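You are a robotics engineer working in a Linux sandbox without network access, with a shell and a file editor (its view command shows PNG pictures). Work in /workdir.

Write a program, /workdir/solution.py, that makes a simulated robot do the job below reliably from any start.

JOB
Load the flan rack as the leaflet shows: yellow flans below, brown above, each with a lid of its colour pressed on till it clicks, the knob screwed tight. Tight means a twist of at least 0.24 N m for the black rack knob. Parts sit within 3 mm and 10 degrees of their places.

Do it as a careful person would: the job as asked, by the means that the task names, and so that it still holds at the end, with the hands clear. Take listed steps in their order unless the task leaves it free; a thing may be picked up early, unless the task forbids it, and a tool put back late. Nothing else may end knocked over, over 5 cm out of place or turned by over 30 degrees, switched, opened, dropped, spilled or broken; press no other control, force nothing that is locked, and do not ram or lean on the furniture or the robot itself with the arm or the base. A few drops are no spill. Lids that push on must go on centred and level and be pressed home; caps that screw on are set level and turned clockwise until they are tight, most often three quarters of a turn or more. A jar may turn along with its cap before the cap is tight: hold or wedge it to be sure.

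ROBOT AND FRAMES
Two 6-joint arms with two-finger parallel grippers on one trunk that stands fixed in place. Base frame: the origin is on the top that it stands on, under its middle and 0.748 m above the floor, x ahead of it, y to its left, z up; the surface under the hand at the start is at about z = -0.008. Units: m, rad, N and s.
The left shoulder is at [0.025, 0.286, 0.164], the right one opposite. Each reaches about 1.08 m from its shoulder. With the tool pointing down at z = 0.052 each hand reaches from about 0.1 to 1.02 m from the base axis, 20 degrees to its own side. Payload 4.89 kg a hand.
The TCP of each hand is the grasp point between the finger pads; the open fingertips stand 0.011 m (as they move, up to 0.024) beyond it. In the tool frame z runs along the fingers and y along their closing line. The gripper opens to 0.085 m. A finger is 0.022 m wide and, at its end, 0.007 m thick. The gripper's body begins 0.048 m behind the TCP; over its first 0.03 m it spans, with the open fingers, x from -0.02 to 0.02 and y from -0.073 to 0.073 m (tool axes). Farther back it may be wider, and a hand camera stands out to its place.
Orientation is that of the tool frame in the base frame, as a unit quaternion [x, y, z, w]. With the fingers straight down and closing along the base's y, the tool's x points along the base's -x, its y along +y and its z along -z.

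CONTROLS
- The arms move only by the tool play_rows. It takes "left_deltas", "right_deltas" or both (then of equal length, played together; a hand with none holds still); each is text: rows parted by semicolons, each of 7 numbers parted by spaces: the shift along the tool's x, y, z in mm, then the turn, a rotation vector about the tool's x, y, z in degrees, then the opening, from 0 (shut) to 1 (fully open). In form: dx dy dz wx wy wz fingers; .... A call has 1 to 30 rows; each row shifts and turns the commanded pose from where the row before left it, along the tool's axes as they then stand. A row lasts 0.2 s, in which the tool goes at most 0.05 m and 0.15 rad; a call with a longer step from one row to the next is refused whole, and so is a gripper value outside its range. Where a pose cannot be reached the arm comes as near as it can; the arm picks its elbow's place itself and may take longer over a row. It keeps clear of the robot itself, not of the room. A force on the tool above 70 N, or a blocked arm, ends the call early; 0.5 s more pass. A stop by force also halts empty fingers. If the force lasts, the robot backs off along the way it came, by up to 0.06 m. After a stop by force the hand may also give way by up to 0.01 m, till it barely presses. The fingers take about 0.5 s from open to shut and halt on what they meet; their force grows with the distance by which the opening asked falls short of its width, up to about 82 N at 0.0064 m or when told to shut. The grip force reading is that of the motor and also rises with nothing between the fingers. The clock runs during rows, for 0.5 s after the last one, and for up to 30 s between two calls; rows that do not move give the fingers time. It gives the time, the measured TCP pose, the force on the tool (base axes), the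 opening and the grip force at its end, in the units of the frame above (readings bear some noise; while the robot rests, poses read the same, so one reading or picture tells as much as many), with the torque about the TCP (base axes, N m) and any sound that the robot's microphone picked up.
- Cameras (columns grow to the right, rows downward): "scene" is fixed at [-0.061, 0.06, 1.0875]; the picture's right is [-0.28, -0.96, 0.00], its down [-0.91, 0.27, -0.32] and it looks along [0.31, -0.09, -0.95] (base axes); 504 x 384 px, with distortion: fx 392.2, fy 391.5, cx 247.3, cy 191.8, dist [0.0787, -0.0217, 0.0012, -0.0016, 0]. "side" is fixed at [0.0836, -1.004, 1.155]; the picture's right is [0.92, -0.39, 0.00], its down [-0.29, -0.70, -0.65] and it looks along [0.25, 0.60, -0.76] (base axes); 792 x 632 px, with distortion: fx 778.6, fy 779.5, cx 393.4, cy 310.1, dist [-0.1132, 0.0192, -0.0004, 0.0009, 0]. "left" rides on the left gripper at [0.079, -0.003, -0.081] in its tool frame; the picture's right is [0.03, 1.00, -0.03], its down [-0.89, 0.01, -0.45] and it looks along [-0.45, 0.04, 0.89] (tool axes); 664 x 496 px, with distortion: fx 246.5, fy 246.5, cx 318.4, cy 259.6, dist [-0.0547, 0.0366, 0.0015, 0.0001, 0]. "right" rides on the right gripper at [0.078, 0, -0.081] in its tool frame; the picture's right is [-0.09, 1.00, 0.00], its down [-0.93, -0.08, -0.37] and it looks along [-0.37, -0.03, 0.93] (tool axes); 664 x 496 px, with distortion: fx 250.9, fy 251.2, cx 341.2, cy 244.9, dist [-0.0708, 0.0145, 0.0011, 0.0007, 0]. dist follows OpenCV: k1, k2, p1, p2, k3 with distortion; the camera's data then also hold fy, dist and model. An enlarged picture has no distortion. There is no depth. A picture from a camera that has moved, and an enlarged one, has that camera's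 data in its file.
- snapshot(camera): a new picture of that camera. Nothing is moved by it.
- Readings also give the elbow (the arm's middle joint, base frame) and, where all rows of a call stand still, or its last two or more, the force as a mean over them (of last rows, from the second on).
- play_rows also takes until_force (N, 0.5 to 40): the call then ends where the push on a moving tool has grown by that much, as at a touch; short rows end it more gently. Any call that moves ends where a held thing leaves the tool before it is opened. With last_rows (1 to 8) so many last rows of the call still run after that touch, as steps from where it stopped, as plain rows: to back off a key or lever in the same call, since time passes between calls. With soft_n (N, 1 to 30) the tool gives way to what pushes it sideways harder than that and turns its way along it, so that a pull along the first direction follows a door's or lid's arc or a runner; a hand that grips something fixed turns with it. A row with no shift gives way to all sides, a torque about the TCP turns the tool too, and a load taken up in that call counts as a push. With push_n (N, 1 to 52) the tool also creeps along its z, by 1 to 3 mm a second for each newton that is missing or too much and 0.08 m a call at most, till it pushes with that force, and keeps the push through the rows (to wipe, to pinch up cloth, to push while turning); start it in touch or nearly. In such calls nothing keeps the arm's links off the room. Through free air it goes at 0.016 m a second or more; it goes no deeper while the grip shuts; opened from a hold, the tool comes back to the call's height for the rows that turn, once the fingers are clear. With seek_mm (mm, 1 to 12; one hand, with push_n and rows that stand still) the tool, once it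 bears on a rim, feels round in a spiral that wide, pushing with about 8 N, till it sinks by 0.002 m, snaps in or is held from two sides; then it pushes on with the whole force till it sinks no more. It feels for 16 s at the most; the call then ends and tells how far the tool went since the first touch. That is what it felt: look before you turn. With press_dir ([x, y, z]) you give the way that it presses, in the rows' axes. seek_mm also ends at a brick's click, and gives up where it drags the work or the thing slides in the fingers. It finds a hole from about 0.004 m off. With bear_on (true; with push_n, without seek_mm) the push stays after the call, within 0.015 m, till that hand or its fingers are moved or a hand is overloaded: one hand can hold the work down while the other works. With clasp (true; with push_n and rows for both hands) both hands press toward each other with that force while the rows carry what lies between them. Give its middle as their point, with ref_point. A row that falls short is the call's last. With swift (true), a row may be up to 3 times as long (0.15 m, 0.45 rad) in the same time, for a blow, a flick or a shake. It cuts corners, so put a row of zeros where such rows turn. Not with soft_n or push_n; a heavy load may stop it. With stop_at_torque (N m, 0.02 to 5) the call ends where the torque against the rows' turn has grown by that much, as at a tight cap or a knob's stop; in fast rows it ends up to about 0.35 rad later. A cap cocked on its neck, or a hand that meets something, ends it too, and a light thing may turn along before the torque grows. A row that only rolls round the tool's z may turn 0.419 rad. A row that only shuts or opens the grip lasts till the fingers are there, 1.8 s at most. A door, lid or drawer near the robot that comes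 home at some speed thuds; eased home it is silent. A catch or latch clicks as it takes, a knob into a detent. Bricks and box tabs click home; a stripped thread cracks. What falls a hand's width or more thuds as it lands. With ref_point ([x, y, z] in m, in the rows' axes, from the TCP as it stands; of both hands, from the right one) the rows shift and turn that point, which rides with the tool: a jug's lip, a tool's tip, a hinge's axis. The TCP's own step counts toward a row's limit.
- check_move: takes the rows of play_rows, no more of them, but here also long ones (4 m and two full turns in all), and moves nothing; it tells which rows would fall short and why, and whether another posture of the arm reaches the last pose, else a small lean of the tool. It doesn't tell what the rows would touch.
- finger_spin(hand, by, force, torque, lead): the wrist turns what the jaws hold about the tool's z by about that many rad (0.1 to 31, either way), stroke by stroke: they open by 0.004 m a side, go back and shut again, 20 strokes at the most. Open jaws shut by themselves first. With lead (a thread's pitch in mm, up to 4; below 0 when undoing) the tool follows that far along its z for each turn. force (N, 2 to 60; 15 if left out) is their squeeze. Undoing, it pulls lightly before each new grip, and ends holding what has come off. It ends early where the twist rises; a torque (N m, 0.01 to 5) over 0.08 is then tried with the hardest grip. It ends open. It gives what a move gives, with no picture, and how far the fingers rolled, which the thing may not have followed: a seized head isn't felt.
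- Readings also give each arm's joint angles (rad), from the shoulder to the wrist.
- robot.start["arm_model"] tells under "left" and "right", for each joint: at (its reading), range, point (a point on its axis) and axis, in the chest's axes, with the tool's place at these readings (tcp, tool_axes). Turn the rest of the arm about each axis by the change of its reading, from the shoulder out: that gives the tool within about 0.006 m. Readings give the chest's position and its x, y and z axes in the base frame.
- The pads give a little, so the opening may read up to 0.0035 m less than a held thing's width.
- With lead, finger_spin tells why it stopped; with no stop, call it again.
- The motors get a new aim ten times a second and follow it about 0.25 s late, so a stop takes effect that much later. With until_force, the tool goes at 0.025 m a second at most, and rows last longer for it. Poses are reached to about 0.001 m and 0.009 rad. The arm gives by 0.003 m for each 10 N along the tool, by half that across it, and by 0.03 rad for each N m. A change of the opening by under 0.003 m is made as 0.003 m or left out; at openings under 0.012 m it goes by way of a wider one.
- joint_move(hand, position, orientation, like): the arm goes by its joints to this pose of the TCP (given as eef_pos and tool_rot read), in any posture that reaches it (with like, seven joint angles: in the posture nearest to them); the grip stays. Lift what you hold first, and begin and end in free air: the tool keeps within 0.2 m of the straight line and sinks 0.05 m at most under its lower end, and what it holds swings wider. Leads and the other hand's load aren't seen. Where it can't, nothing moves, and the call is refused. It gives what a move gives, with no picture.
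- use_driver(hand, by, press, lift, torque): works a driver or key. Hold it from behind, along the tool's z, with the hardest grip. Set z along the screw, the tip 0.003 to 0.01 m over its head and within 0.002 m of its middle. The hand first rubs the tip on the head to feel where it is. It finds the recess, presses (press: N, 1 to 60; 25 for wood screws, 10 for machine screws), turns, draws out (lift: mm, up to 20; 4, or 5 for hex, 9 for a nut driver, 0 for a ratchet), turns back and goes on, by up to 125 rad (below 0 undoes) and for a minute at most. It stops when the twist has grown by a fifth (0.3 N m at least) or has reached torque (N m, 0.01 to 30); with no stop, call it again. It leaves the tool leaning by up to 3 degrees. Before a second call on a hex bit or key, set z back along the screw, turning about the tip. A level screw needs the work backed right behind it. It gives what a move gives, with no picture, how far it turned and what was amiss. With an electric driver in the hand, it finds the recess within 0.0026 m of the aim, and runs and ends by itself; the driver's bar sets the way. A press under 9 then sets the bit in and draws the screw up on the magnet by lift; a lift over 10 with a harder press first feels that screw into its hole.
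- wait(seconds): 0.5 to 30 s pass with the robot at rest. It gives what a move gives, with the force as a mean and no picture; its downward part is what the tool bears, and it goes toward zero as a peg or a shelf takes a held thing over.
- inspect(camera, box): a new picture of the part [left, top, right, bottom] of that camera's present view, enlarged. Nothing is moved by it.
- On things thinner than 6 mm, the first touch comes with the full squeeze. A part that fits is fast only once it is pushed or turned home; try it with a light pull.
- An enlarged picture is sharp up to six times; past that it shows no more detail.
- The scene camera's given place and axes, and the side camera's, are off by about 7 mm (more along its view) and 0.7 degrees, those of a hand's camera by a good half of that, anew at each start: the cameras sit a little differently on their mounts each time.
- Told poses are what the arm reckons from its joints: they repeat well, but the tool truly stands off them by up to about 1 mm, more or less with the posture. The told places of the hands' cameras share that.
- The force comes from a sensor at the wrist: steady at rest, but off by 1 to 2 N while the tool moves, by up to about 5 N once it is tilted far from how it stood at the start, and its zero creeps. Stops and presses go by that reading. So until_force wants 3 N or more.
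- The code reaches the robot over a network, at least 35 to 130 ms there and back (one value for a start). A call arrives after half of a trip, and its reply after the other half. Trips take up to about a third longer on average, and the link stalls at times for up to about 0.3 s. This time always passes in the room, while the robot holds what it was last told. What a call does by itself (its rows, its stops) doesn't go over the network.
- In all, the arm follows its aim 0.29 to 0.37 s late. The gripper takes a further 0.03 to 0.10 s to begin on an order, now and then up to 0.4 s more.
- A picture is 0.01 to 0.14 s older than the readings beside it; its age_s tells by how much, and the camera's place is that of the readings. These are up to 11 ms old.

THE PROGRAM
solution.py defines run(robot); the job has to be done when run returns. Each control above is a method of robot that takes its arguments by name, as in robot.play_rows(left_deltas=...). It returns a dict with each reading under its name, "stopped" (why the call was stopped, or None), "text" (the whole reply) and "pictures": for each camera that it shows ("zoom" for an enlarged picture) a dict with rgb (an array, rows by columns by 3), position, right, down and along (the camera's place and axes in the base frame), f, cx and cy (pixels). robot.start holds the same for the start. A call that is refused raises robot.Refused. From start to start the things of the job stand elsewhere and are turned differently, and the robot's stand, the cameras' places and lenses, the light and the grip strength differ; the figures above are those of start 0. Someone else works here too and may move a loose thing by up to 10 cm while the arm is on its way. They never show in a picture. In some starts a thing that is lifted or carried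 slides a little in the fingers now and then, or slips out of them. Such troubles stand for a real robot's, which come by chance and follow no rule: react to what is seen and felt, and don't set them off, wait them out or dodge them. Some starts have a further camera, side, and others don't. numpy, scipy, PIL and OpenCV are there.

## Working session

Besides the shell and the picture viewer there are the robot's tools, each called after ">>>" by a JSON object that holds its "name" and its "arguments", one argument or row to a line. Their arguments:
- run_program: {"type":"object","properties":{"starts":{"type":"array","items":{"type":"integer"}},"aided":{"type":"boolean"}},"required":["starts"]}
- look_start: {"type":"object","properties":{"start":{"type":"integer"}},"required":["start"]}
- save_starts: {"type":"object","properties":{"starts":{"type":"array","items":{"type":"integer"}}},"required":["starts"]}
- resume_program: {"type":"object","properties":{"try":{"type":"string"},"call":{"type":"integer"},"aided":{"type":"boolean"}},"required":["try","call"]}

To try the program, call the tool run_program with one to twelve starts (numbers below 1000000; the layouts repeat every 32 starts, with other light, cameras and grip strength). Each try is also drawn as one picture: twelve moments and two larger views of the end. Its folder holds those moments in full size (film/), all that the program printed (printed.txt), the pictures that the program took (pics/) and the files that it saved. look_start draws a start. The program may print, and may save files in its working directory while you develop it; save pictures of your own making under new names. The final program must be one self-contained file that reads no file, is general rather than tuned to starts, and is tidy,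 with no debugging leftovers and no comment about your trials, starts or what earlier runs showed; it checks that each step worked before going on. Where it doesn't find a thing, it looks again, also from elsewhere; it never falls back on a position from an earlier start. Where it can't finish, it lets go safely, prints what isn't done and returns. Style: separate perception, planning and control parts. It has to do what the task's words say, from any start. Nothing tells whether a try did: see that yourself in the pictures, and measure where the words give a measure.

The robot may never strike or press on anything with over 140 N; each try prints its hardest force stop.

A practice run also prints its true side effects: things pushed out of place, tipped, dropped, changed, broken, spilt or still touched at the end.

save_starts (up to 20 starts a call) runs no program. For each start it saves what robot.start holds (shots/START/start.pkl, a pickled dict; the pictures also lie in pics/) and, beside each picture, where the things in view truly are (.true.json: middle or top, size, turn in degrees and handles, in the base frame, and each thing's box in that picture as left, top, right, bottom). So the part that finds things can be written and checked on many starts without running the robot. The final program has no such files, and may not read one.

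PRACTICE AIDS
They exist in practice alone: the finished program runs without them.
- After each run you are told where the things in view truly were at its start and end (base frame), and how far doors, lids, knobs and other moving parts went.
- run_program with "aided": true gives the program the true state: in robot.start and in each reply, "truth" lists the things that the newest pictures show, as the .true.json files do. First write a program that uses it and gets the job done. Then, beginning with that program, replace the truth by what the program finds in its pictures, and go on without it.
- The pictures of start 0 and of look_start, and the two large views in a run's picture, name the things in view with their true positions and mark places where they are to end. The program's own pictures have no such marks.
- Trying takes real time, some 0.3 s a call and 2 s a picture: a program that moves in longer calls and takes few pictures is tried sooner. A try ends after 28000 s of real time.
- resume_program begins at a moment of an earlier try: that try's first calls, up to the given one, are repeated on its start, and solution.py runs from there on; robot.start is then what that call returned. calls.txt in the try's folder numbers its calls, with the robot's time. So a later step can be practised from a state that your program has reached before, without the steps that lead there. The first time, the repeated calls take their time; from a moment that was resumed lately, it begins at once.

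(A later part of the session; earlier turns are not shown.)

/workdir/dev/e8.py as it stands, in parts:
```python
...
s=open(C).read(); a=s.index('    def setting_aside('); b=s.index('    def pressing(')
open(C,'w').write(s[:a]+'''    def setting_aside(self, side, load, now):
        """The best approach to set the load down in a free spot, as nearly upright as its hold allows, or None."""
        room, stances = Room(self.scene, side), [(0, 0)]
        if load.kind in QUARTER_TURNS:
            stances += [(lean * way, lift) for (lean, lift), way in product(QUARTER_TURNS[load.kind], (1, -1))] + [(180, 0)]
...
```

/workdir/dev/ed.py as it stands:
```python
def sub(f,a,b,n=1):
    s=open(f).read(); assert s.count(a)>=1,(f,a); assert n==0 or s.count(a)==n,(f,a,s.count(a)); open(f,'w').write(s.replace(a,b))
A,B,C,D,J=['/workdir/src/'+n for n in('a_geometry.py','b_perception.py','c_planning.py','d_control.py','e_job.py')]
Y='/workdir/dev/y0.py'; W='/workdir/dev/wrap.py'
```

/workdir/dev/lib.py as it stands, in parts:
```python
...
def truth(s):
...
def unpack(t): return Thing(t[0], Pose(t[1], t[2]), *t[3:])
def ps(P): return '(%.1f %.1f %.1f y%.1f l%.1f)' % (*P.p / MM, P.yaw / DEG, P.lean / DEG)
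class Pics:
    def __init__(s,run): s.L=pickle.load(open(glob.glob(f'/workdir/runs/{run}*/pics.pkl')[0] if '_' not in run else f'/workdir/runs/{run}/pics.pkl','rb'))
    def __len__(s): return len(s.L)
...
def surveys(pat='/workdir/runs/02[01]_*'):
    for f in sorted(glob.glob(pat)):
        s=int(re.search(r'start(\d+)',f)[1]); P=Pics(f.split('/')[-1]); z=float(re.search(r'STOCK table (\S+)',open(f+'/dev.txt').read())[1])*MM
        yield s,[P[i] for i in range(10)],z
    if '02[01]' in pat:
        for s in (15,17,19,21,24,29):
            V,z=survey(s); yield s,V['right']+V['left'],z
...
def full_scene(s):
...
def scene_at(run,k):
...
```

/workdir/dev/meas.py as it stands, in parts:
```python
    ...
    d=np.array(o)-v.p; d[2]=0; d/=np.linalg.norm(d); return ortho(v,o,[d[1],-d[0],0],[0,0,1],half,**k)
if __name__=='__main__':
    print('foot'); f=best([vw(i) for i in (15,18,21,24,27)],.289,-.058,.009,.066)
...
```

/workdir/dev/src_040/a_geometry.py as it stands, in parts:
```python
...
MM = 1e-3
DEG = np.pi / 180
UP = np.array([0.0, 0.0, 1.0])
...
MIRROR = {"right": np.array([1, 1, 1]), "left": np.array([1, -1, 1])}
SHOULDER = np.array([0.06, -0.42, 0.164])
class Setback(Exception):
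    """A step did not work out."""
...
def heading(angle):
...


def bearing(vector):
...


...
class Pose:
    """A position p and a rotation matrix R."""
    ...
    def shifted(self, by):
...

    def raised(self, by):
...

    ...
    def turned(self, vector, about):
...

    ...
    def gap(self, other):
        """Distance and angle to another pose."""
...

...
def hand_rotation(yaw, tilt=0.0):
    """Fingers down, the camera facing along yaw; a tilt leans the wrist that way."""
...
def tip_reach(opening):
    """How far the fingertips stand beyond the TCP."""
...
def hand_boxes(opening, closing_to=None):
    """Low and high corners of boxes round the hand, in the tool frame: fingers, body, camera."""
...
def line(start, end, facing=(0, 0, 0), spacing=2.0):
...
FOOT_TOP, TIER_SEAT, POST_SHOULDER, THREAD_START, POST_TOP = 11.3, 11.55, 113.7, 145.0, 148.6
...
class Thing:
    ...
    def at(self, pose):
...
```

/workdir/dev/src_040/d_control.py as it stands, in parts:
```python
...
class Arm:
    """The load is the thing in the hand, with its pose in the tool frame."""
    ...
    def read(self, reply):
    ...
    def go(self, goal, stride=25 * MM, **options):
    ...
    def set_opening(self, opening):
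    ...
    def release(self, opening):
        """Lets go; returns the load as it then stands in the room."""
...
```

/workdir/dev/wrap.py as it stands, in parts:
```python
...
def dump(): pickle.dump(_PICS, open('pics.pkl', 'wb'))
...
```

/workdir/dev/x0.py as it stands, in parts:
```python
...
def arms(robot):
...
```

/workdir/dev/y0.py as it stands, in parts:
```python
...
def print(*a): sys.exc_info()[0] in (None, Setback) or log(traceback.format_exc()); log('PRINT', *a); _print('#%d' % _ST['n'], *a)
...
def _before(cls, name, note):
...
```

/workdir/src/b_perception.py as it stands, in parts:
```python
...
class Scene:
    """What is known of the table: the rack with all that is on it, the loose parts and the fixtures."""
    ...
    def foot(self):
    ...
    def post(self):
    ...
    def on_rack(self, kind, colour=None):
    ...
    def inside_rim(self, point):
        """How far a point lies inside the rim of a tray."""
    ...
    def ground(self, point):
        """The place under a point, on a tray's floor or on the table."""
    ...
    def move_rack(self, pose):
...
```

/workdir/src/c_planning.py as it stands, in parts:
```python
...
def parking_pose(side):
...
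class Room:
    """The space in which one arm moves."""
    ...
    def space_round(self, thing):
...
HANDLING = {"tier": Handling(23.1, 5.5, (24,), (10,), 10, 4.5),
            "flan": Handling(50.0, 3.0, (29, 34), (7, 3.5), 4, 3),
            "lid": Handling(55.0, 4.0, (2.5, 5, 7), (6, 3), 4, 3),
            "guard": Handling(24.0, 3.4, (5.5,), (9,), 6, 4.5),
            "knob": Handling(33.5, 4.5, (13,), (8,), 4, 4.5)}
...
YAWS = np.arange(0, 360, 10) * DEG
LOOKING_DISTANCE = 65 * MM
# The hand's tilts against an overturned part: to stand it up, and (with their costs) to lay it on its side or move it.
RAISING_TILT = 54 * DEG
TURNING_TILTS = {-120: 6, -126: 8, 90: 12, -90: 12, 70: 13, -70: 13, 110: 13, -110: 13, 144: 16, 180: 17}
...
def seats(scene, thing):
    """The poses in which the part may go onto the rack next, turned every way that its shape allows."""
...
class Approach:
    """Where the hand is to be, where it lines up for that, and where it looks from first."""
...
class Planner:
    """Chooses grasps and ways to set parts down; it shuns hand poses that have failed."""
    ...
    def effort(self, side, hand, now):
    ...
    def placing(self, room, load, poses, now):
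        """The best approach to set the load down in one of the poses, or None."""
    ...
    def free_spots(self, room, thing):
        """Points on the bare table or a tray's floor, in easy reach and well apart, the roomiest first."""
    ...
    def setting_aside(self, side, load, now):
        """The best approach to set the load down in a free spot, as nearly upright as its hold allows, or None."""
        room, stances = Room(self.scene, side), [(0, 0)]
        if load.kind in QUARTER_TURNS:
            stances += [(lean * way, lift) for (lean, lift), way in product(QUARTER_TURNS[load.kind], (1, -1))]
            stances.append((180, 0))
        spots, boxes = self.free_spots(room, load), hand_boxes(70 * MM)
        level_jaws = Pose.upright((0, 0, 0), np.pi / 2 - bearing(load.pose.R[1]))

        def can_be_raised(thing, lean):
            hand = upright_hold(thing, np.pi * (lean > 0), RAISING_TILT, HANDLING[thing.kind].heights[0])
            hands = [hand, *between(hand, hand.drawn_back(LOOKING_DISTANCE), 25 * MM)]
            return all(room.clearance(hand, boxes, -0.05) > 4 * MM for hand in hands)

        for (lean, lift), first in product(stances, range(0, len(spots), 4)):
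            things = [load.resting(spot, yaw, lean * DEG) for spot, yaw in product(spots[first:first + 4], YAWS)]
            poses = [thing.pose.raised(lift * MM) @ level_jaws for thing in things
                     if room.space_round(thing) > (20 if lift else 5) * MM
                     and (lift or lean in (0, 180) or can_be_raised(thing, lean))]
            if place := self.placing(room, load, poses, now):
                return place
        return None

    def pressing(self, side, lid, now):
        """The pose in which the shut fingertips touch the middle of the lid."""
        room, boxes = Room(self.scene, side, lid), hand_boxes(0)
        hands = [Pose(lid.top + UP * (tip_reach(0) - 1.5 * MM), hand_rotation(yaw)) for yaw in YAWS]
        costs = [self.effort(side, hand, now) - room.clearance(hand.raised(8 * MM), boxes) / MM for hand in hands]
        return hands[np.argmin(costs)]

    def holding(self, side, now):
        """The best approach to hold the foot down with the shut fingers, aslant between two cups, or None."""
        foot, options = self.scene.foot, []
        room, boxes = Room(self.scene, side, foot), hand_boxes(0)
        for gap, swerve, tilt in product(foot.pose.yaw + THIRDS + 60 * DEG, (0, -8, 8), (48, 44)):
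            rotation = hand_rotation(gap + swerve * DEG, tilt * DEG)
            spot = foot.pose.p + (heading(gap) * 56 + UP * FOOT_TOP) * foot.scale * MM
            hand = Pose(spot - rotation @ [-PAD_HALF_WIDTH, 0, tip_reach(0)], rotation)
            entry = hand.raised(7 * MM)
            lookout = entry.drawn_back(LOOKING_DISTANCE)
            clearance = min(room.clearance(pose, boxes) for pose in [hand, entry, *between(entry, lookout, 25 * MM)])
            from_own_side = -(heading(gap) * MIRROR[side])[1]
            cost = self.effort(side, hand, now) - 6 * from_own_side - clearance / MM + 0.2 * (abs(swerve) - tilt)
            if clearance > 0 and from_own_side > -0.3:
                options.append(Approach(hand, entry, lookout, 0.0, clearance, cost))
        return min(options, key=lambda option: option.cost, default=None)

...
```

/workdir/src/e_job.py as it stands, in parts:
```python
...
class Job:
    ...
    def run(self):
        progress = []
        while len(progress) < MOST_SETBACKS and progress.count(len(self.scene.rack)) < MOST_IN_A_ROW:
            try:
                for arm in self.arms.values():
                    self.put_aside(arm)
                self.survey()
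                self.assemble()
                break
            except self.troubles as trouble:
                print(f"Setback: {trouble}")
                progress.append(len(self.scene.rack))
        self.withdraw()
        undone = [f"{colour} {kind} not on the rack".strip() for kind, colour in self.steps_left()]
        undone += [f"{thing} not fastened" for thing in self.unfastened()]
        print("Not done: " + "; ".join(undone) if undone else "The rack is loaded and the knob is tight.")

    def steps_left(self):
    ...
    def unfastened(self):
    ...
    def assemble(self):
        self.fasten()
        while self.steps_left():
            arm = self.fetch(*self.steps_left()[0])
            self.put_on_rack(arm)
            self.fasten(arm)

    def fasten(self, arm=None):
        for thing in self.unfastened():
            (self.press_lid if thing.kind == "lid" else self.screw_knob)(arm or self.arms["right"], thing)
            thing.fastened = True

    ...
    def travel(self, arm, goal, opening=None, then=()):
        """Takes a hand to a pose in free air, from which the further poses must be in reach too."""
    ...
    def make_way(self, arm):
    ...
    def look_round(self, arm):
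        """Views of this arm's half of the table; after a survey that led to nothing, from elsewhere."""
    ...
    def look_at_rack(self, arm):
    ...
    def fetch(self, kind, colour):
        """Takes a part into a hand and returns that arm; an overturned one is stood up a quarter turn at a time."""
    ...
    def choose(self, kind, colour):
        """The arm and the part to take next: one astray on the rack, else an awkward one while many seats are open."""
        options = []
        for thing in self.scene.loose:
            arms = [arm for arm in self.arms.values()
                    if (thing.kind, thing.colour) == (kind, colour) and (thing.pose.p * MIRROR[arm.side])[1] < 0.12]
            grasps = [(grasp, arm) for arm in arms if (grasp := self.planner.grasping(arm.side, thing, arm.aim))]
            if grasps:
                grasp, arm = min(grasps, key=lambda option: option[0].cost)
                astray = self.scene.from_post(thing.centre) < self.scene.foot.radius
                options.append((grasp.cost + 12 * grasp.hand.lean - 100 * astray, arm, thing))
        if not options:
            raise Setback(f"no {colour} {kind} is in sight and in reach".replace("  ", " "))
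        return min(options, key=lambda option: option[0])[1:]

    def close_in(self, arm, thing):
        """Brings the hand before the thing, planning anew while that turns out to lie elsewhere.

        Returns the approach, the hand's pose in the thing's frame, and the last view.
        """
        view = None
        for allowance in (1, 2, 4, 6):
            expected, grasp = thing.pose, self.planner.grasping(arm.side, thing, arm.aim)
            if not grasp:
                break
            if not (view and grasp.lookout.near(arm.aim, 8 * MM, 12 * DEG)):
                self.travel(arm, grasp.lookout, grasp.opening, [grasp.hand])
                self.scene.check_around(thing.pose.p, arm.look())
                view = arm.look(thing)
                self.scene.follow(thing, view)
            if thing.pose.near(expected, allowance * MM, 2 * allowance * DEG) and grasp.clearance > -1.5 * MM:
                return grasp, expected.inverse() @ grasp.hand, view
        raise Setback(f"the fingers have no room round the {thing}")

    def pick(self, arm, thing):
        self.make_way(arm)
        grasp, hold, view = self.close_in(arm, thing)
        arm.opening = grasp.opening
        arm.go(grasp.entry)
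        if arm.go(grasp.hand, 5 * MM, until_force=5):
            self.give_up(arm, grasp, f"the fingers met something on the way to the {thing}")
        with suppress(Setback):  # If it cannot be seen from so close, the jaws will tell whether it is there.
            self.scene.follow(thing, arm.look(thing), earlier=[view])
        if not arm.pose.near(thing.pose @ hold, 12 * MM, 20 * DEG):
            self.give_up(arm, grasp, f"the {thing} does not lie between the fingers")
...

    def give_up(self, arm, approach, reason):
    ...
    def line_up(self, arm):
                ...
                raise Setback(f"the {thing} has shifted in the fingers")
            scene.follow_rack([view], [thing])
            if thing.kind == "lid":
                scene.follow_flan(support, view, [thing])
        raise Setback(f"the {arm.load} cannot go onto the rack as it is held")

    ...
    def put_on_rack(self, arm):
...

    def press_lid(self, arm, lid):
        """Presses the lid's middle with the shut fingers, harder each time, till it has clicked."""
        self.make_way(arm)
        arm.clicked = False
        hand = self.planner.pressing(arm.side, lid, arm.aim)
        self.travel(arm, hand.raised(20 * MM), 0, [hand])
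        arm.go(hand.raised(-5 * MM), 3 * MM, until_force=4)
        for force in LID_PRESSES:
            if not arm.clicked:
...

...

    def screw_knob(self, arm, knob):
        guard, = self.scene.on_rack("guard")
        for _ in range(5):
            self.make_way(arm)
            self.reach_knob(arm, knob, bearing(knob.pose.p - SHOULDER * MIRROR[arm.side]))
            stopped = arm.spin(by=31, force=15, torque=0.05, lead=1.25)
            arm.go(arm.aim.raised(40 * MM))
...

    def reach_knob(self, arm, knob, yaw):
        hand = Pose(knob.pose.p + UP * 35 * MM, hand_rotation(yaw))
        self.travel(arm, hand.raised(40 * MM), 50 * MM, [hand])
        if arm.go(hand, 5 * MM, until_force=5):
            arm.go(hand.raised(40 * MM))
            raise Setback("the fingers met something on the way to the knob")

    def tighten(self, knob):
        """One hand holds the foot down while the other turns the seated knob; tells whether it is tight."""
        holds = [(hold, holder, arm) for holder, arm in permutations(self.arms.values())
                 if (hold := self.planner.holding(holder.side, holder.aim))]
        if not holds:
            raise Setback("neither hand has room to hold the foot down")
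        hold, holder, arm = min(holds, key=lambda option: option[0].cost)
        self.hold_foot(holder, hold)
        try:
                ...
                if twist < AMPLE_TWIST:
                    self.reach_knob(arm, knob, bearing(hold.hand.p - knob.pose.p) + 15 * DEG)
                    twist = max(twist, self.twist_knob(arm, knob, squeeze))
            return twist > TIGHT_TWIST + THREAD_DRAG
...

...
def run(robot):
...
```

```bash
cd /workdir/dev; export OMP_NUM_THREADS=1 OPENBLAS_NUM_THREADS=1; cat > dry.py <<'E'
from lib import *
import io,contextlib
P0=pickle.load(open('/workdir/shots/0/start.pkl','rb'))
class FakeRobot:
    start=P0
    class Refused(Exception): pass
locate_held=lambda thing,view,others: replace(thing,score=1.0)
for n in ('follow','follow_rack','follow_flan','check_around'): setattr(Scene,n,lambda *a,**k:None)
def _fk(s,knob,view): knob.pose=s.foot.pose.raised((THREAD_START-8)*s.scale*MM)
Scene.follow_knob=_fk
Arm.can_follow=lambda s,p:True
Arm.look=lambda s,*t:1
def _follow(s,path,**o):
    s.aim=s.pose=path[-1]; s.width=s.opening if not s.load else s.width
    if 'push_n' in o: s.clicked=True
    return 'touch' if o.get('until_force')==4 else None
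Arm.follow=_follow
def _so(s,o):
    s.opening=o; s.width=o
    for k,h in HANDLING.items():
        if abs(h.width*s.scale*MM-h.squeeze*MM-o)<1e-7: s.width=h.width*s.scale*MM
Arm.set_opening=_so
Arm.spin=lambda s,**o:'x'
class Dry(Job):
    def survey(s):
        for arm in s.arms.values(): s.look_round(arm)
        s.vain_surveys+=1
        s.nviews=len(s.look_at_rack(s.arms['left']))
    def set_in(s,arm,place,allow): arm.aim=arm.pose=place.hand; return True
    def twist_knob(s,arm,knob,sq): arm.go(arm.aim.raised(40*MM)); return .6
    def set_down(s,arm,at_most=np.inf):
        if arm.load:
            drop=min(arm.load.at(arm.aim@arm.load.pose).bottom-s.scene.table,at_most-4*MM)
            arm.go(arm.aim.raised(-drop)); s.scene.loose.append(arm.release(arm.width+12*MM)); print('  aside',s.scene.loose[-1],ps(s.scene.loose[-1].pose))
def make(s):
    sc=full_scene(s); sc.rack=sc.rack[:2]
    z0=[t for t in truth(s) if t.kind=='foot'][0].pose.p[2]
    sc.loose=[replace(t,pose=t.pose.raised(sc.table-z0),score=1) for t in truth(s) if t.kind in Scene.PARTS]
    return sc
def displaced(sc,rng,kind):
    for _ in range(400):
        d=heading(rng.uniform(0,7))*rng.uniform(.06,.10)
        t=sc.foot if kind=='foot' else sc.loose[rng.integers(len(sc.loose))]
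        new=t.at(t.pose.shifted(d))
        if kind!='foot': new.pose.p=sc.ground(new.pose.p)
        room=Room(sc,'right',*(sc.rack if kind=='foot' else [t]))
        if room.space_round(new)>2*MM and (kind!='foot' or sc.inside_rim(new.pose.p)<0):
            if kind=='foot': sc.move_rack(new.pose)
            else: t.pose=new.pose
            return t
def dry(sc):
    j=Dry(FakeRobot()); j.scene=sc; j.planner=Planner(sc)
    for a in j.arms.values(): a.aim=a.pose=parking_pose(a.side); a.scale=sc.scale
    out=io.StringIO()
    with contextlib.redirect_stdout(out): j.run()
    return j,out.getvalue()
if __name__=='__main__':
    kind=sys.argv[1]
    for n in map(int,sys.argv[2:]):
        sc=make(n%32); t=displaced(sc,np.random.default_rng(n),kind); t0=time.time()
        if t is None: print(n,'no room'); continue
        p=ps(t.pose); j,o=dry(sc)
        print(n,t,p,len(sc.rack)+len(sc.loose),'views',getattr(j,'nviews',None),'%.0fs'%(time.time()-t0),'OK' if o.startswith('The rack') else ' | '.join(l[:75] for l in dict.fromkeys(o.splitlines())),flush=True)
E
(timeout 560 python dry.py foot $(seq 0 2 31) > a.txt 2>&1 &  timeout 560 python dry.py foot $(seq 1 2 31) > b.txt 2>&1; wait); cat a.txt b.txt
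```

```text
Traceback (most recent call last):
  File "/workdir/dev/dry.py", line 62, in <module>
    p=ps(t.pose); j,o=dry(sc)
                      ~~~^^^^
  File "/workdir/dev/dry.py", line 55, in dry
    with contextlib.redirect_stdout(out): j.run()
                                          ~~~~~^^
  File "/workdir/src/e_job.py", line 38, in run
    self.assemble()
    ~~~~~~~~~~~~~^^
  File "/workdir/src/e_job.py", line 58, in assemble
    self.put_on_rack(arm)
    ~~~~~~~~~~~~~~~~^^^^^
  File "/workdir/src/e_job.py", line 276, in put_on_rack
    place = self.line_up(arm)
  File "/workdir/src/e_job.py", line 231, in line_up
    thing = locate_held(thing, view, scene.rack)
  File "/workdir/src/b_perception.py", line 334, in locate_held
    still, = fit([thing], [view], slack(0.8, 0.1, 0.5, 1), others, 1 * MM)
             ~~~^^^^^^^^^^^^^^^^^^^^^^^^^^^^^^^^^^^^^^^^^^^^^^^^^^^^^^^^^^
  File "/workdir/src/b_perception.py", line 272, in fit
    hit = edge_hits(view, thing, [t for t in (*things, *others) if t is not thing], 2.5 * width + 0.5 * MM)
  File "/workdir/src/b_perception.py", line 234, in edge_hits
    shape, pose = thing.shape_from(view.camera.p), thing.pose
                                   ^^^^^^^^^^^
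AttributeError: 'int' object has no attribute 'camera'
Traceback (most recent call last):
  File "/workdir/dev/dry.py", line 62, in <module>
    p=ps(t.pose); j,o=dry(sc)
                      ~~~^^^^
  File "/workdir/dev/dry.py", line 55, in dry
    with contextlib.redirect_stdout(out): j.run()
                                          ~~~~~^^
  File "/workdir/src/e_job.py", line 38, in run
    self.assemble()
    ~~~~~~~~~~~~~^^
  File "/workdir/src/e_job.py", line 58, in assemble
    self.put_on_rack(arm)
    ~~~~~~~~~~~~~~~~^^^^^
  File "/workdir/src/e_job.py", line 276, in put_on_rack
    place = self.line_up(arm)
  File "/workdir/src/e_job.py", line 231, in line_up
    thing = locate_held(thing, view, scene.rack)
  File "/workdir/src/b_perception.py", line 334, in locate_held
    still, = fit([thing], [view], slack(0.8, 0.1, 0.5, 1), others, 1 * MM)
             ~~~^^^^^^^^^^^^^^^^^^^^^^^^^^^^^^^^^^^^^^^^^^^^^^^^^^^^^^^^^^
  File "/workdir/src/b_perception.py", line 272, in fit
    hit = edge_hits(view, thing, [t for t in (*things, *others) if t is not thing], 2.5 * width + 0.5 * MM)
  File "/workdir/src/b_perception.py", line 234, in edge_hits
    shape, pose = thing.shape_from(view.camera.p), thing.pose
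                                   ^^^^^^^^^^^
AttributeError: 'int' object has no attribute 'camera'
```

```bash
cd /workdir/dev; export OMP_NUM_THREADS=1 OPENBLAS_NUM_THREADS=1; sed -i 's/^locate_held=lambda/import lib; lib.locate_held=lambda/' dry.py
(timeout 560 python dry.py foot $(seq 0 2 31) > a.txt 2>&1 &  timeout 560 python dry.py foot $(seq 1 2 31) > b.txt 2>&1; wait); cat a.txt b.txt
```

```text
0 foot (126.3 -151.0 -8.4 y-165.0 l0.0) 17 views 2 54s Setback: no knob is in sight and in reach | Not done: knob not on the rack
2 foot (321.1 -143.1 -2.2 y87.0 l0.0) 17 views 6 42s Setback: no knob is in sight and in reach | Not done: knob not on the rack
4 foot (352.5 33.4 -1.6 y-11.0 l0.0) 17 views 5 41s Setback: no knob is in sight and in reach | Not done: knob not on the rack
6 foot (196.4 50.7 -4.2 y-14.0 l0.0) 17 views 3 50s Setback: no knob is in sight and in reach | Not done: knob not on the rack
8 foot (214.3 -52.3 0.0 y-2.0 l0.0) 17 views 5 46s Setback: no knob is in sight and in reach | Not done: knob not on the rack
10 foot (343.4 2.3 -1.5 y-4.0 l0.0) 17 views 5 44s Setback: no knob is in sight and in reach | Not done: knob not on the rack
12 foot (229.7 50.2 -2.7 y-7.0 l0.0) 17 views 5 37s Setback: no knob is in sight and in reach | Not done: knob not on the rack
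Traceback (most recent call last):
  File "/workdir/dev/dry.py", line 60, in <module>
    sc=make(n%32); t=displaced(sc,np.random.default_rng(n),kind); t0=time.time()
  File "/workdir/dev/dry.py", line 36, in make
    sc=full_scene(s); sc.rack=sc.rack[:2]
  File "/workdir/dev/lib.py", line 58, in full_scene
    z,fx,walls,trays=pickle.load(open('/workdir/dev/fix.pkl','rb'))[s]
                     ~~~~~~~~~~~~~~~~~~~~~~~~~~~~~~~~~~~~~~~~~~~~~~^^^
KeyError: 14
1 foot (224.4 -60.9 -9.3 y11.0 l0.0) 17 views 4 35s Setback: no knob is in sight and in reach | Not done: knob not on the rack
3 foot (220.1 -77.0 -0.6 y12.0 l0.0) 17 views 4 35s Setback: no knob is in sight and in reach | Not done: knob not on the rack
5 foot (169.2 -49.1 -0.4 y-82.0 l0.0) 17 views 3 44s Setback: the yellow flan cannot go onto the rack as it is held |   aside yellow flan (440.0 260.0 -0.4 y-90.0 l0.0) | Not done: yellow flan not on the rack; yellow lid not on the rack; tier not
7 foot (395.8 -18.6 -6.8 y19.0 l0.0) 17 views 5 47s Setback: no knob is in sight and in reach | Not done: knob not on the rack
9 foot (379.2 64.3 -1.9 y2.0 l0.0) 17 views 5 42s Setback: no knob is in sight and in reach | Not done: knob not on the rack
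11 foot (342.7 17.3 -9.4 y1.0 l0.0) 17 views 5 43s Setback: no knob is in sight and in reach | Not done: knob not on the rack
13 foot (363.7 24.6 -4.6 y-2.0 l0.0) 17 views 5 39s Setback: no knob is in sight and in reach | Not done: knob not on the rack
15 foot (248.0 17.2 -1.9 y8.0 l0.0) 17 views 5 44s Setback: no knob is in sight and in reach | Not done: knob not on the rack
17 foot (311.0 -51.9 -8.7 y11.0 l0.0) 17 views 5 42s Setback: no knob is in sight and in reach | Not done: knob not on the rack
19 foot (208.9 -9.8 -2.6 y21.0 l0.0) 17 views 5 37s Setback: no knob is in sight and in reach | Not done: knob not on the rack
21 foot (251.5 4.4 -8.3 y-25.0 l0.0) 17 views 5 36s Setback: no knob is in sight and in reach | Not done: knob not on the rack
23 foot (176.0 -101.2 -1.4 y-1.0 l0.0) 17 views 3 42s Setback: no knob is in sight and in reach | Not done: knob not on the rack
25 foot (355.7 -25.0 -6.2 y14.0 l0.0) 17 views 5 37s Setback: no knob is in sight and in reach | Not done: knob not on the rack
```

```bash
cd /workdir/dev; export OMP_NUM_THREADS=1 OPENBLAS_NUM_THREADS=1; cat > mk.py <<'E'
from lib import *
import os
out={}
for f in sorted(glob.glob('/workdir/runs/0[23]*/dev.txt'),reverse=True):
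    run=f.split('/')[-2]; s=int(re.search(r'start(\d+)',run)[1])%32
    if s in out or not os.path.exists(f.replace('dev.txt','pics.pkl')): continue
    try: sc,V=scene_at(run,0)
    except Exception as e: continue
    if len(sc.rack)==2 and len(sc.loose)==16:
        pk=lambda t:(t.kind,t.pose.p,t.pose.R,t.scale,t.colour,1.0)
        out[s]=(sc.table,sc.fixtures,[(w.p,w.R) for w in sc.walls],[(p.p,p.R,h) for p,h in sc.trays],[pk(t) for t in sc.rack],[pk(t) for t in sc.loose])
print(sorted(out)); pickle.dump(out,open('scenes.pkl','wb'))
E
timeout 570 python mk.py
```

```text
[0, 1, 2, 3, 4, 5, 6, 7, 8, 9, 10, 11, 12, 13, 14, 15, 16, 17, 18, 19, 20, 21, 22, 23, 24, 25, 26, 27, 28, 29, 30, 31]
```

```bash
cd /workdir/dev; export OMP_NUM_THREADS=1 OPENBLAS_NUM_THREADS=1; python - <<'E'
s=open('dry.py').read()
a=s.index('def make(s):'); b=s.index('def displaced')
s=s[:a]+'''def make(s):
    z,fx,walls,trays,rack,loose=pickle.load(open('/workdir/dev/scenes.pkl','rb'))[s]
    sc=Scene(); sc.table,sc.fixtures,sc.walls,sc.trays=z,fx,[Pose(*w) for w in walls],[(Pose(p,R),h) for p,R,h in trays]
    sc.rack,sc.loose=[unpack(t) for t in rack],[unpack(t) for t in loose]
    return sc
'''+s[b:]
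s=s.replace("        t=sc.foot if kind=='foot' else","        if kind=='foot' and NEAR and (d[0]>-.05): continue\n        t=sc.foot if kind=='foot' else")
s=s.replace("import io,contextlib","import io,contextlib,os\nNEAR=os.environ.get('NEAR')")
s=s.replace("new=t.at(t.pose.shifted(d))","new=t.at(t.pose.turned(UP*rng.uniform(-1,1),t.pose.p).shifted(d))")
open('dry.py','w').write(s)
E
(NEAR=1 timeout 570 python dry.py foot $(seq 0 2 63) > a.txt 2>&1 &  NEAR=1 timeout 570 python dry.py foot $(seq 1 2 63) > b.txt 2>&1; wait); cat a.txt b.txt | cut -c1-260; grep -h "rack is not where" ../runs/0[23]*/printed.txt | wc -l; grep -l "rack is not where" ../runs/0[234]*/printed.txt
```

```text
0 foot (127.0 -150.7 -8.4 y111.0 l0.0) 18 views 2 66s Setback: the brown flan cannot go onto the rack as it is held |   aside brown flan (260.0 200.0 -2.4 y0.0 l0.0) |   aside brown flan (260.0 200.0 -2.4 y-0.0 l0.0) | Not done: brown flan not on the rack; bro
2 foot (181.7 -97.9 -2.5 y77.6 l0.0) 18 views 3 41s OK
4 foot (208.8 87.4 -1.0 y165.0 l0.0) 18 views 4 40s OK
6 foot (173.9 60.0 -4.8 y0.4 l0.0) 18 views 4 54s Setback: the yellow lid cannot go onto the rack as it is held |   aside yellow lid (300.0 60.0 -4.8 y-0.0 l0.0) | The rack is loaded and the knob is tight.
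8 foot (217.6 -27.5 -0.4 y-17.2 l0.0) 18 views 5 40s OK
10 foot (226.1 4.9 -1.4 y18.2 l0.0) 18 views 5 39s OK
12 foot (229.8 49.3 -2.7 y13.5 l0.0) 18 views 5 33s OK
14 foot (175.5 -37.1 -6.3 y140.0 l0.0) 18 views 3 37s OK
16 foot (236.6 -37.6 -3.1 y72.9 l0.0) 18 views 5 44s OK
18 foot (185.9 65.7 -4.1 y-39.0 l0.0) 18 views 3 29s Setback: the right arm finds no clear way | Not done: tier not on the rack; brown flan not on the rack; brown lid not o
20 foot (179.2 65.9 -2.7 y-54.2 l0.0) 18 views 3 63s OK
22 foot (173.4 -105.5 -5.0 y-35.7 l0.0) 18 views 3 43s Setback: the yellow flan cannot go onto the rack as it is held |   aside yellow flan (440.0 200.0 -5.0 y0.0 l0.0) |   aside yellow flan (440.0 200.0 -5.0 y-0.0 l0.0) | Not done: yellow flan not on the rack
24 foot (213.2 -108.9 -7.7 y120.8 l0.0) 18 views 3 34s OK
1 foot (225.2 -60.6 -9.3 y89.8 l0.0) 18 views 4 31s OK
3 foot (220.1 -77.3 -0.7 y39.0 l0.0) 18 views 4 32s OK
5 foot (169.3 -50.5 -0.7 y-13.7 l0.0) 18 views 3 48s Setback: the yellow flan cannot go onto the rack as it is held |   aside yellow flan (440.0 260.0 -0.7 y0.0 l0.0) |   aside yellow flan (440.0 260.0 -0.7 y-0.0 l0.0) | Not done: yellow flan not on the rack; 
7 foot (226.2 -52.7 -6.8 y75.8 l0.0) 18 views 5 45s OK
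9 foot (242.9 33.1 -0.8 y-54.3 l0.0) 18 views 5 36s OK
11 foot (189.3 66.8 -9.2 y-43.0 l0.0) 18 views 3 38s Setback: the right arm finds no clear way | Not done: brown lid not on the rack; guard not on the rack; knob not on the
13 foot (205.8 21.8 -4.4 y31.0 l0.0) 18 views 4 37s OK
15 foot (195.8 -29.8 -1.1 y41.5 l0.0) 18 views 5 46s Setback: the yellow lid cannot go onto the rack as it is held |   aside yellow lid (320.0 40.0 -1.1 y-0.0 l0.0) | The rack is loaded and the knob is tight.
17 foot (178.8 4.5 -8.8 y24.9 l0.0) 18 views 4 39s OK
19 foot (209.2 -9.4 -2.4 y-5.4 l0.0) 18 views 5 36s OK
21 foot (251.7 5.0 -7.8 y146.9 l0.0) 18 views 5 35s OK
23 foot (174.6 -51.7 -2.4 y-12.9 l0.0) 18 views 3 48s Setback: the yellow flan cannot go onto the rack as it is held |   aside yellow flan (420.0 220.0 -2.4 y-0.0 l0.0) |   aside yellow flan (420.0 220.0 -2.4 y0.0 l0.0) | Not done: yellow flan not on the rack;
25 foot (222.1 -16.2 -7.0 y-175.1 l0.0) 18 views 5 33s OK
27 foot (214.4 24.2 -9.4 y61.7 l0.0) 18 views 5 35s OK
17
../runs/021_start3/printed.txt
../runs/022_start10/printed.txt
../runs/022_start11/printed.txt
../runs/022_start17/printed.txt
../runs/022_start3/printed.txt
../runs/022_start4/printed.txt
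../runs/022_start7/printed.txt
../runs/022_start8/printed.txt
../runs/022_start9/printed.txt
../runs/040_start1012/printed.txt
```

```bash
cd /workdir/dev; export OMP_NUM_THREADS=1 OPENBLAS_NUM_THREADS=1; cat y0.py wrap.py | grep -n "press_lid\|screw_knob\|reach_knob\|pressing\|fasten\|tighten"; python - <<'E'
from ed import *
sub(C,'''        spots, boxes = self.free_spots(room, load), hand_boxes(70 * MM)
''','''        spots, boxes = self.free_spots(room, load), hand_boxes(70 * MM)
        if not (load.at(now @ load.pose).overturned or self.placing(room, load, seats(self.scene, load), now)):
            spots.sort(key=lambda spot: abs(spot[1]) > SHARED_REACH - 10 * MM)  # The other arm may take it on.
''')
sub(C,'''LOOKING_DISTANCE = 65 * MM
''','''LOOKING_DISTANCE = 65 * MM
SHARED_REACH = 0.12  # Each arm takes parts from so far beyond the middle line.
''')
s=open(C).read(); a=s.index('    def pressing('); b=s.index('    def holding(')
s=s[:a]+'''    def descending(self, side, thing, hands, opening, height, now):
        """The best approach straight down from a height to one of the poses at a thing, or None."""
        room, boxes, options = Room(self.scene, side, thing), hand_boxes(opening), []
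        for hand in hands:
            entry, clearance = hand.raised(height), room.clearance(hand.raised(8 * MM), boxes)
            cost = self.effort(side, hand, now) + 20 * now.gap(hand)[0] - clearance / MM
            if np.isfinite(cost) and np.isfinite(room.clearance(entry, boxes)):
                options.append(Approach(hand, entry, entry, opening, clearance, cost))
        return min(options, key=lambda option: option.cost, default=None)

    def pressing(self, side, lid, now):
        """The best approach to touch the middle of the lid with the shut fingertips, or None."""
        hands = [Pose(lid.top + UP * (tip_reach(0) - 1.5 * MM), hand_rotation(yaw)) for yaw in YAWS]
        return self.descending(side, lid, hands, 0.0, 20 * MM, now)

    def screwing(self, side, knob, now, hold=None):
        """The approach to the knob, with the wrist amid its range or the camera away from a holding hand, or None."""
        point = knob.pose.p + UP * 35 * MM
        yaw = bearing(hold.hand.p - point) + 15 * DEG if hold else bearing(point - SHOULDER * MIRROR[side])
        return self.descending(side, knob, [Pose(point, hand_rotation(yaw))], 50 * MM, 40 * MM, now)

'''+s[b:]
open(C,'w').write(s)

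sub(J,'''            arm = self.fetch(*self.steps_left()[0])
            self.put_on_rack(arm)
            self.fasten(arm)

    def fasten(self, arm=None):
        for thing in self.unfastened():
            (self.press_lid if thing.kind == "lid" else self.screw_knob)(arm or self.arms["right"], thing)
''','''            self.put_on_rack(self.fetch(*self.steps_left()[0]))
            self.fasten()

    def fasten(self):
        for thing in self.unfastened():
            (self.press_lid if thing.kind == "lid" else self.screw_knob)(thing)
''')
sub(J,'''            arms = [arm for arm in self.arms.values()
                    if (thing.kind, thing.colour) == (kind, colour) and (thing.pose.p * MIRROR[arm.side])[1] < 0.12]
''','''            arms = [arm for arm in self.arms.values() if (thing.kind, thing.colour) == (kind, colour)
                    and (thing.pose.p * MIRROR[arm.side])[1] < SHARED_REACH]
''')
sub(J,'''    def press_lid(self, arm, lid):
        """Presses the lid's middle with the shut fingers, harder each time, till it has clicked."""
        self.make_way(arm)
        arm.clicked = False
        hand = self.planner.pressing(arm.side, lid, arm.aim)
        self.travel(arm, hand.raised(20 * MM), 0, [hand])
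        arm.go(hand.raised(-5 * MM), 3 * MM, until_force=4)
''','''    def handiest(self, plan, thing):
        """The arm that gets at a thing on the rack best, and its approach; the other one makes way."""
        options = [(arm, approach) for arm in self.arms.values() if (approach := plan(arm.side, thing, arm.aim))]
        if not options:
            raise Setback(f"neither hand gets at the {thing}")
        arm, approach = min(options, key=lambda option: option[1].cost)
        self.make_way(arm)
        return arm, approach

    def press_lid(self, lid):
        """Presses the lid's middle with the shut fingers, harder each time, till it has clicked."""
        arm, press = self.handiest(self.planner.pressing, lid)
        arm.clicked = False
        self.travel(arm, press.entry, press.opening, [press.hand])
        arm.go(press.hand.raised(-5 * MM), 3 * MM, until_force=4)
''')
sub(J,'''    def screw_knob(self, arm, knob):
        guard, = self.scene.on_rack("guard")
        for _ in range(5):
            self.make_way(arm)
            self.reach_knob(arm, knob, bearing(knob.pose.p - SHOULDER * MIRROR[arm.side]))
''','''    def screw_knob(self, knob):
        guard, = self.scene.on_rack("guard")
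        for _ in range(5):
            arm, grasp = self.handiest(self.planner.screwing, knob)
            self.reach_knob(arm, grasp)
''')
sub(J,'''    def reach_knob(self, arm, knob, yaw):
        hand = Pose(knob.pose.p + UP * 35 * MM, hand_rotation(yaw))
        self.travel(arm, hand.raised(40 * MM), 50 * MM, [hand])
        if arm.go(hand, 5 * MM, until_force=5):
            arm.go(hand.raised(40 * MM))
            raise Setback("the fingers met something on the way to the knob")
''','''    def reach_knob(self, arm, grasp):
        self.travel(arm, grasp.entry, grasp.opening, [grasp.hand])
        if arm.go(grasp.hand, 5 * MM, until_force=5):
            self.give_up(arm, grasp, "the fingers met something on the way to the knob")
''')
sub(J,'''        holds = [(hold, holder, arm) for holder, arm in permutations(self.arms.values())
                 if (hold := self.planner.holding(holder.side, holder.aim))]
        if not holds:
            raise Setback("neither hand has room to hold the foot down")
        hold, holder, arm = min(holds, key=lambda option: option[0].cost)
''','''        holds = [(hold, holder, grasp, arm) for holder, arm in permutations(self.arms.values())
                 if (hold := self.planner.holding(holder.side, holder.aim))
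                 and (grasp := self.planner.screwing(arm.side, knob, arm.aim, hold))]
        if not holds:
            raise Setback("neither hand has room to hold the foot down")
        hold, holder, grasp, arm = min(holds, key=lambda option: option[0].cost)
''')
sub(J,'''                    self.reach_knob(arm, knob, bearing(hold.hand.p - knob.pose.p) + 15 * DEG)
''','''                    self.reach_knob(arm, grasp)
''')
E
(NEAR=1 timeout 570 python dry.py foot 0 6 18 22 20 32 34 38 46 50 > a.txt 2>&1 &  NEAR=1 timeout 570 python dry.py foot 5 11 15 23 31 37 49 52 54 55 > b.txt 2>&1; wait); cat a.txt b.txt | cut -c1-330
```

```text
0 foot (127.0 -150.7 -8.4 y111.0 l0.0) 18 views 2 50s Setback: the brown flan cannot go onto the rack as it is held |   aside brown flan (260.0 80.0 -2.4 y0.0 l0.0) | The rack is loaded and the knob is tight.
6 foot (173.9 60.0 -4.8 y0.4 l0.0) 18 views 4 55s Setback: the yellow lid cannot go onto the rack as it is held |   aside yellow lid (300.0 60.0 -4.8 y-0.0 l0.0) | The rack is loaded and the knob is tight.
18 foot (185.9 65.7 -4.1 y-39.0 l0.0) 18 views 3 40s OK
22 foot (173.4 -105.5 -5.0 y-35.7 l0.0) 18 views 3 40s Setback: the yellow flan cannot go onto the rack as it is held |   aside yellow flan (420.0 80.0 -5.0 y0.0 l0.0) | The rack is loaded and the knob is tight.
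20 foot (179.2 65.9 -2.7 y-54.2 l0.0) 18 views 3 62s OK
32 foot (131.2 -96.2 -8.4 y79.7 l0.0) 18 views 3 39s OK
34 foot (179.1 -130.1 -2.5 y130.0 l0.0) 18 views 3 50s OK
38 foot (184.1 38.3 -4.8 y-26.8 l0.0) 18 views 4 47s Setback: the yellow lid cannot go onto the rack as it is held |   aside yellow lid (320.0 20.0 -4.8 y-0.0 l0.0) | The rack is loaded and the knob is tight.
46 foot (176.3 -64.7 -6.3 y155.4 l0.0) 18 views 3 44s Setback: the yellow lid cannot go onto the rack as it is held |   aside yellow lid (320.0 -40.0 -6.3 y0.0 l0.0) | The rack is loaded and the knob is tight.
50 foot (192.9 79.9 -4.1 y-64.2 l0.0) 18 views 4 40s Setback: the yellow lid cannot go onto the rack as it is held |   aside yellow lid (320.0 20.0 -4.1 y0.0 l0.0) | The rack is loaded and the knob is tight.
5 foot (169.3 -50.5 -0.7 y-13.7 l0.0) 18 views 3 45s Setback: the yellow flan cannot go onto the rack as it is held |   aside yellow flan (460.0 0.0 -0.7 y-10.0 l0.0) | The rack is loaded and the knob is tight.
11 foot (189.3 66.8 -9.2 y-43.0 l0.0) 18 views 3 40s OK
15 foot (195.8 -29.8 -1.1 y41.5 l0.0) 18 views 5 48s Setback: the yellow lid cannot go onto the rack as it is held |   aside yellow lid (320.0 40.0 -1.1 y-0.0 l0.0) | The rack is loaded and the knob is tight.
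23 foot (174.6 -51.7 -2.4 y-12.9 l0.0) 18 views 3 45s Setback: the yellow flan cannot go onto the rack as it is held |   aside yellow flan (400.0 100.0 -2.4 y-0.0 l0.0) | The rack is loaded and the knob is tight.
31 foot (154.8 -13.8 -7.5 y95.3 l0.0) 18 views 3 49s Setback: the yellow flan cannot go onto the rack as it is held |   aside yellow flan (300.0 40.0 -7.5 y0.0 l0.0) | The rack is loaded and the knob is tight.
37 foot (154.7 -51.9 -0.7 y25.8 l0.0) 18 views 3 47s Setback: the yellow flan cannot go onto the rack as it is held |   aside yellow flan (320.0 -20.0 -0.7 y-0.0 l0.0) | The rack is loaded and the knob is tight.
49 foot (179.6 19.0 -8.8 y-0.3 l0.0) 18 views 4 42s OK
52 foot (186.7 20.1 -2.7 y-2.4 l0.0) 18 views 4 62s OK
54 foot (158.1 -106.9 -5.0 y-44.1 l0.0) 18 views 3 34s Setback: the yellow flan cannot go onto the rack as it is held |   aside yellow flan (280.0 -60.0 -5.0 y0.0 l0.0) | The rack is loaded and the knob is tight.
55 foot (160.7 -76.0 -2.4 y23.2 l0.0) 18 views 3 36s Setback: the yellow lid cannot go onto the rack as it is held |   aside yellow lid (300.0 -100.0 -2.4 y-0.0 l0.0) | The rack is loaded and the knob is tight.
```

```bash
cd /workdir/dev; cat y3.py; tail -30 y0.py; cat build.py
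```

```text
# dev drill: let go of some loads on the way
_follow0 = Arm.follow
def _follow(s, path, **options):
    if 'rng' not in _ST:
        _ST['rng'] = np.random.default_rng(int(s.robot.start['pictures']['left']['rgb'].sum()) % 100000)
        _ST['drops'] = set(_ST['rng'].choice([3,4,5,6,7,8,10,11,12,13,14,15,17], 4, replace=False).tolist()); log('DRILL', _ST['drops'])
    n = len(_ST['job'].scene.rack)
    if s.load and not options and len(path) > 10 and n in _ST['drops']:
        _ST['drops'].discard(n)
        ks = [k for k, p in enumerate(path[:27]) if _ST['job'].scene.from_post(p.p) < 0.14] or [5]
        k = int(_ST['rng'].choice(ks)); part = (list(path) + [path[-1]] * 3)[:k + 3]
        key, text = list(s.rows(part).items())[0]; rows = text.split('; ')
        for i in range(k, len(rows)): rows[i] = rows[i].rsplit(' ', 1)[0] + ' %.4f' % ((s.width + 4 * MM) / FULL_OPENING)
        log('DROP', s.load, 'row', k, 'of', len(path), ps(part[k] @ s.load.pose))
        s.opening = s.width + 4 * MM
        s.track(part[-1], s.read(s.robot.play_rows(**{key: '; '.join(rows)})))
        lost, s.load = s.load, None
        raise Setback(f'DROP {lost}')
    return _follow0(s, path, **options)
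Arm.follow = _follow
_before(Job, 'run', lambda s: _ST.update(job=s))
    def new(s, *a, **k):
        note(s, *a, **k); return old(s, *a, **k)
    setattr(cls, name, new)
def _stock(s, r, views):
    log('  STOCK table %.1f scale %.3f trays %d wall %s' % (s.table / MM, s.scale, len(s.trays), ps(s.walls[0])))
    for t in s.besides(): log('     ', 'R' if t in s.rack else ' ', t, ps(t.pose), '%.2f' % t.score)
    _attach(views, s.besides())
_after(Scene, 'find_parts', _stock)
_after(View, 'remounted', lambda s, r, e: setattr(r, 'index', s.index))
_after(Scene, 'measure_rack', lambda s, r, v: (log('  POST', ps(s.foot.pose), '%.3f %.2f' % (s.scale, s.foot.score)), _attach(v, s.rack)))
_fit = fit
def fit(things, views, *a, **k):
    r = _fit(things, views, *a, **k); _ST['score'] = r[0].score; return r
_after(Scene, 'follow_rack', lambda s, r, v, o=(): (log('    rack', ps(s.foot.pose), '%.2f' % _ST['score']), _attach(v, s.rack)))
_before(Job, 'pick', lambda s, arm, t: log('== PICK', t, arm.side, ps(t.pose), 'cpu %.0f' % time.process_time()))
_after(Planner, 'grasping', lambda s, g, side, t, now: log('    grasp', t, side, *([hs(g.hand), 'op %.0f cl %.1f cost %.1f' % (g.opening / MM, g.clearance / MM, g.cost)] if g else [None])))
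_after(Job, 'line_up', lambda s, g, arm: log('    place', hs(g.hand), 'op %.0f cl %.1f' % (g.opening / MM, g.clearance / MM), 'seat', ps(g.hand @ arm.load.pose), 'held', arm.load.pose.p / MM))
_after(Job, 'lower', lambda s, h, arm, place: log('    lowered to %.1f' % (h / MM)))
_after(Scene, 'follow_knob', lambda s, r, k, v: log('    knob over guard %.1f' % ((k.pose.p[2] - s.on_rack('guard')[0].top[2]) / MM)))
_before(Scene, 'follow_flan', lambda s, f, v, o: _ST.update(was=f.pose.p))
_after(Scene, 'follow_flan', lambda s, r, f, v, o: log('    flan moved', (f.pose.p - _ST['was']) / MM, '%.2f' % _ST['score']))
_after(Scene, 'find_rack', lambda s, r, v: log('  RACK', ps(s.foot.pose), '%.2f' % _ST['score']))
_after(Planner, 'holding', lambda s, g, side, now: log('    hold', side, *([hs(g.hand), 'cl %.1f cost %.1f' % (g.clearance / MM, g.cost)] if g else [None])))
_after(Job, 'turn_knob', lambda s, r, arm, angle, step, **k: k or log('    twist %.2f' % arm.torque[2]))
_after(Job, 'twist_knob', lambda s, r, *a: log('    twist =%.2f' % r))
_after(Scene, 'find_overturned', lambda s, r, v, k: [log('  OVERTURNED', ts(t)) for t in s.loose if t.overturned])
_after(Planner, 'setting_aside', lambda s, g, side, load, now: log('    aside', *([hs(g.hand), ts(load.at(g.hand @ load.pose)), 'cl %.1f' % (g.clearance / MM)] if g else [None]), 'cpu %.0f' % time.process_time()))
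_before(Scene, 'take_in', lambda s, t: log('  TAKE IN', ts(t)))
run = spied(run)

import sys,glob
parts=sorted(glob.glob('/workdir/src/*.py'))+(['/workdir/dev/wrap.py']+sys.argv[1:] if sys.argv[1:] else [])
open('/workdir/solution.py','w').write(''.join(open(p).read() for p in parts))
compile(open('/workdir/solution.py').read(),'solution.py','exec')
```

```bash
cd /workdir/dev; cat > y4.py <<'E'

# dev drill: carry the foot toward the stand first
def _carry(s):
    s.survey(); sc = s.scene; rng = np.random.default_rng(1)
    room = Room(sc, 'right', *sc.rack); cands = []
    for _ in range(300):
        d = heading(rng.uniform(0, 7)) * rng.uniform(.06, .10); new = sc.foot.at(sc.foot.pose.shifted(d))
        if room.space_round(new) > 6 * MM and sc.inside_rim(new.pose.p) < 0: cands.append((np.hypot(*new.pose.p[:2]), tuple(d)))
    d = np.array(min(cands)[1]); arm = s.arms['right' if (sc.foot.pose.p + d)[1] < 0 else 'left']; s.make_way(arm)
    hand = Pose(sc.post.top - UP * 30 * MM, hand_rotation(bearing(sc.foot.pose.p + d - SHOULDER * MIRROR[arm.side])))
    s.travel(arm, hand.raised(70 * MM), 40 * MM); arm.go(hand, 8 * MM); arm.set_opening(0); arm.go(arm.aim.raised(25 * MM), 5 * MM)
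    arm.go(arm.aim.shifted(d), 10 * MM); arm.go(arm.aim.raised(-30 * MM), 2 * MM, until_force=6); arm.set_opening(40 * MM)
    arm.go(arm.aim.raised(70 * MM)); sc.move_rack(sc.foot.pose.shifted(d)); print('carried to', ps(sc.foot.pose)); s.vain_surveys = 0
_before(Job, 'run', _carry)
E
cd ..; python dev/build.py dev/y0.py dev/y4.py
```

```text
(no output)
```

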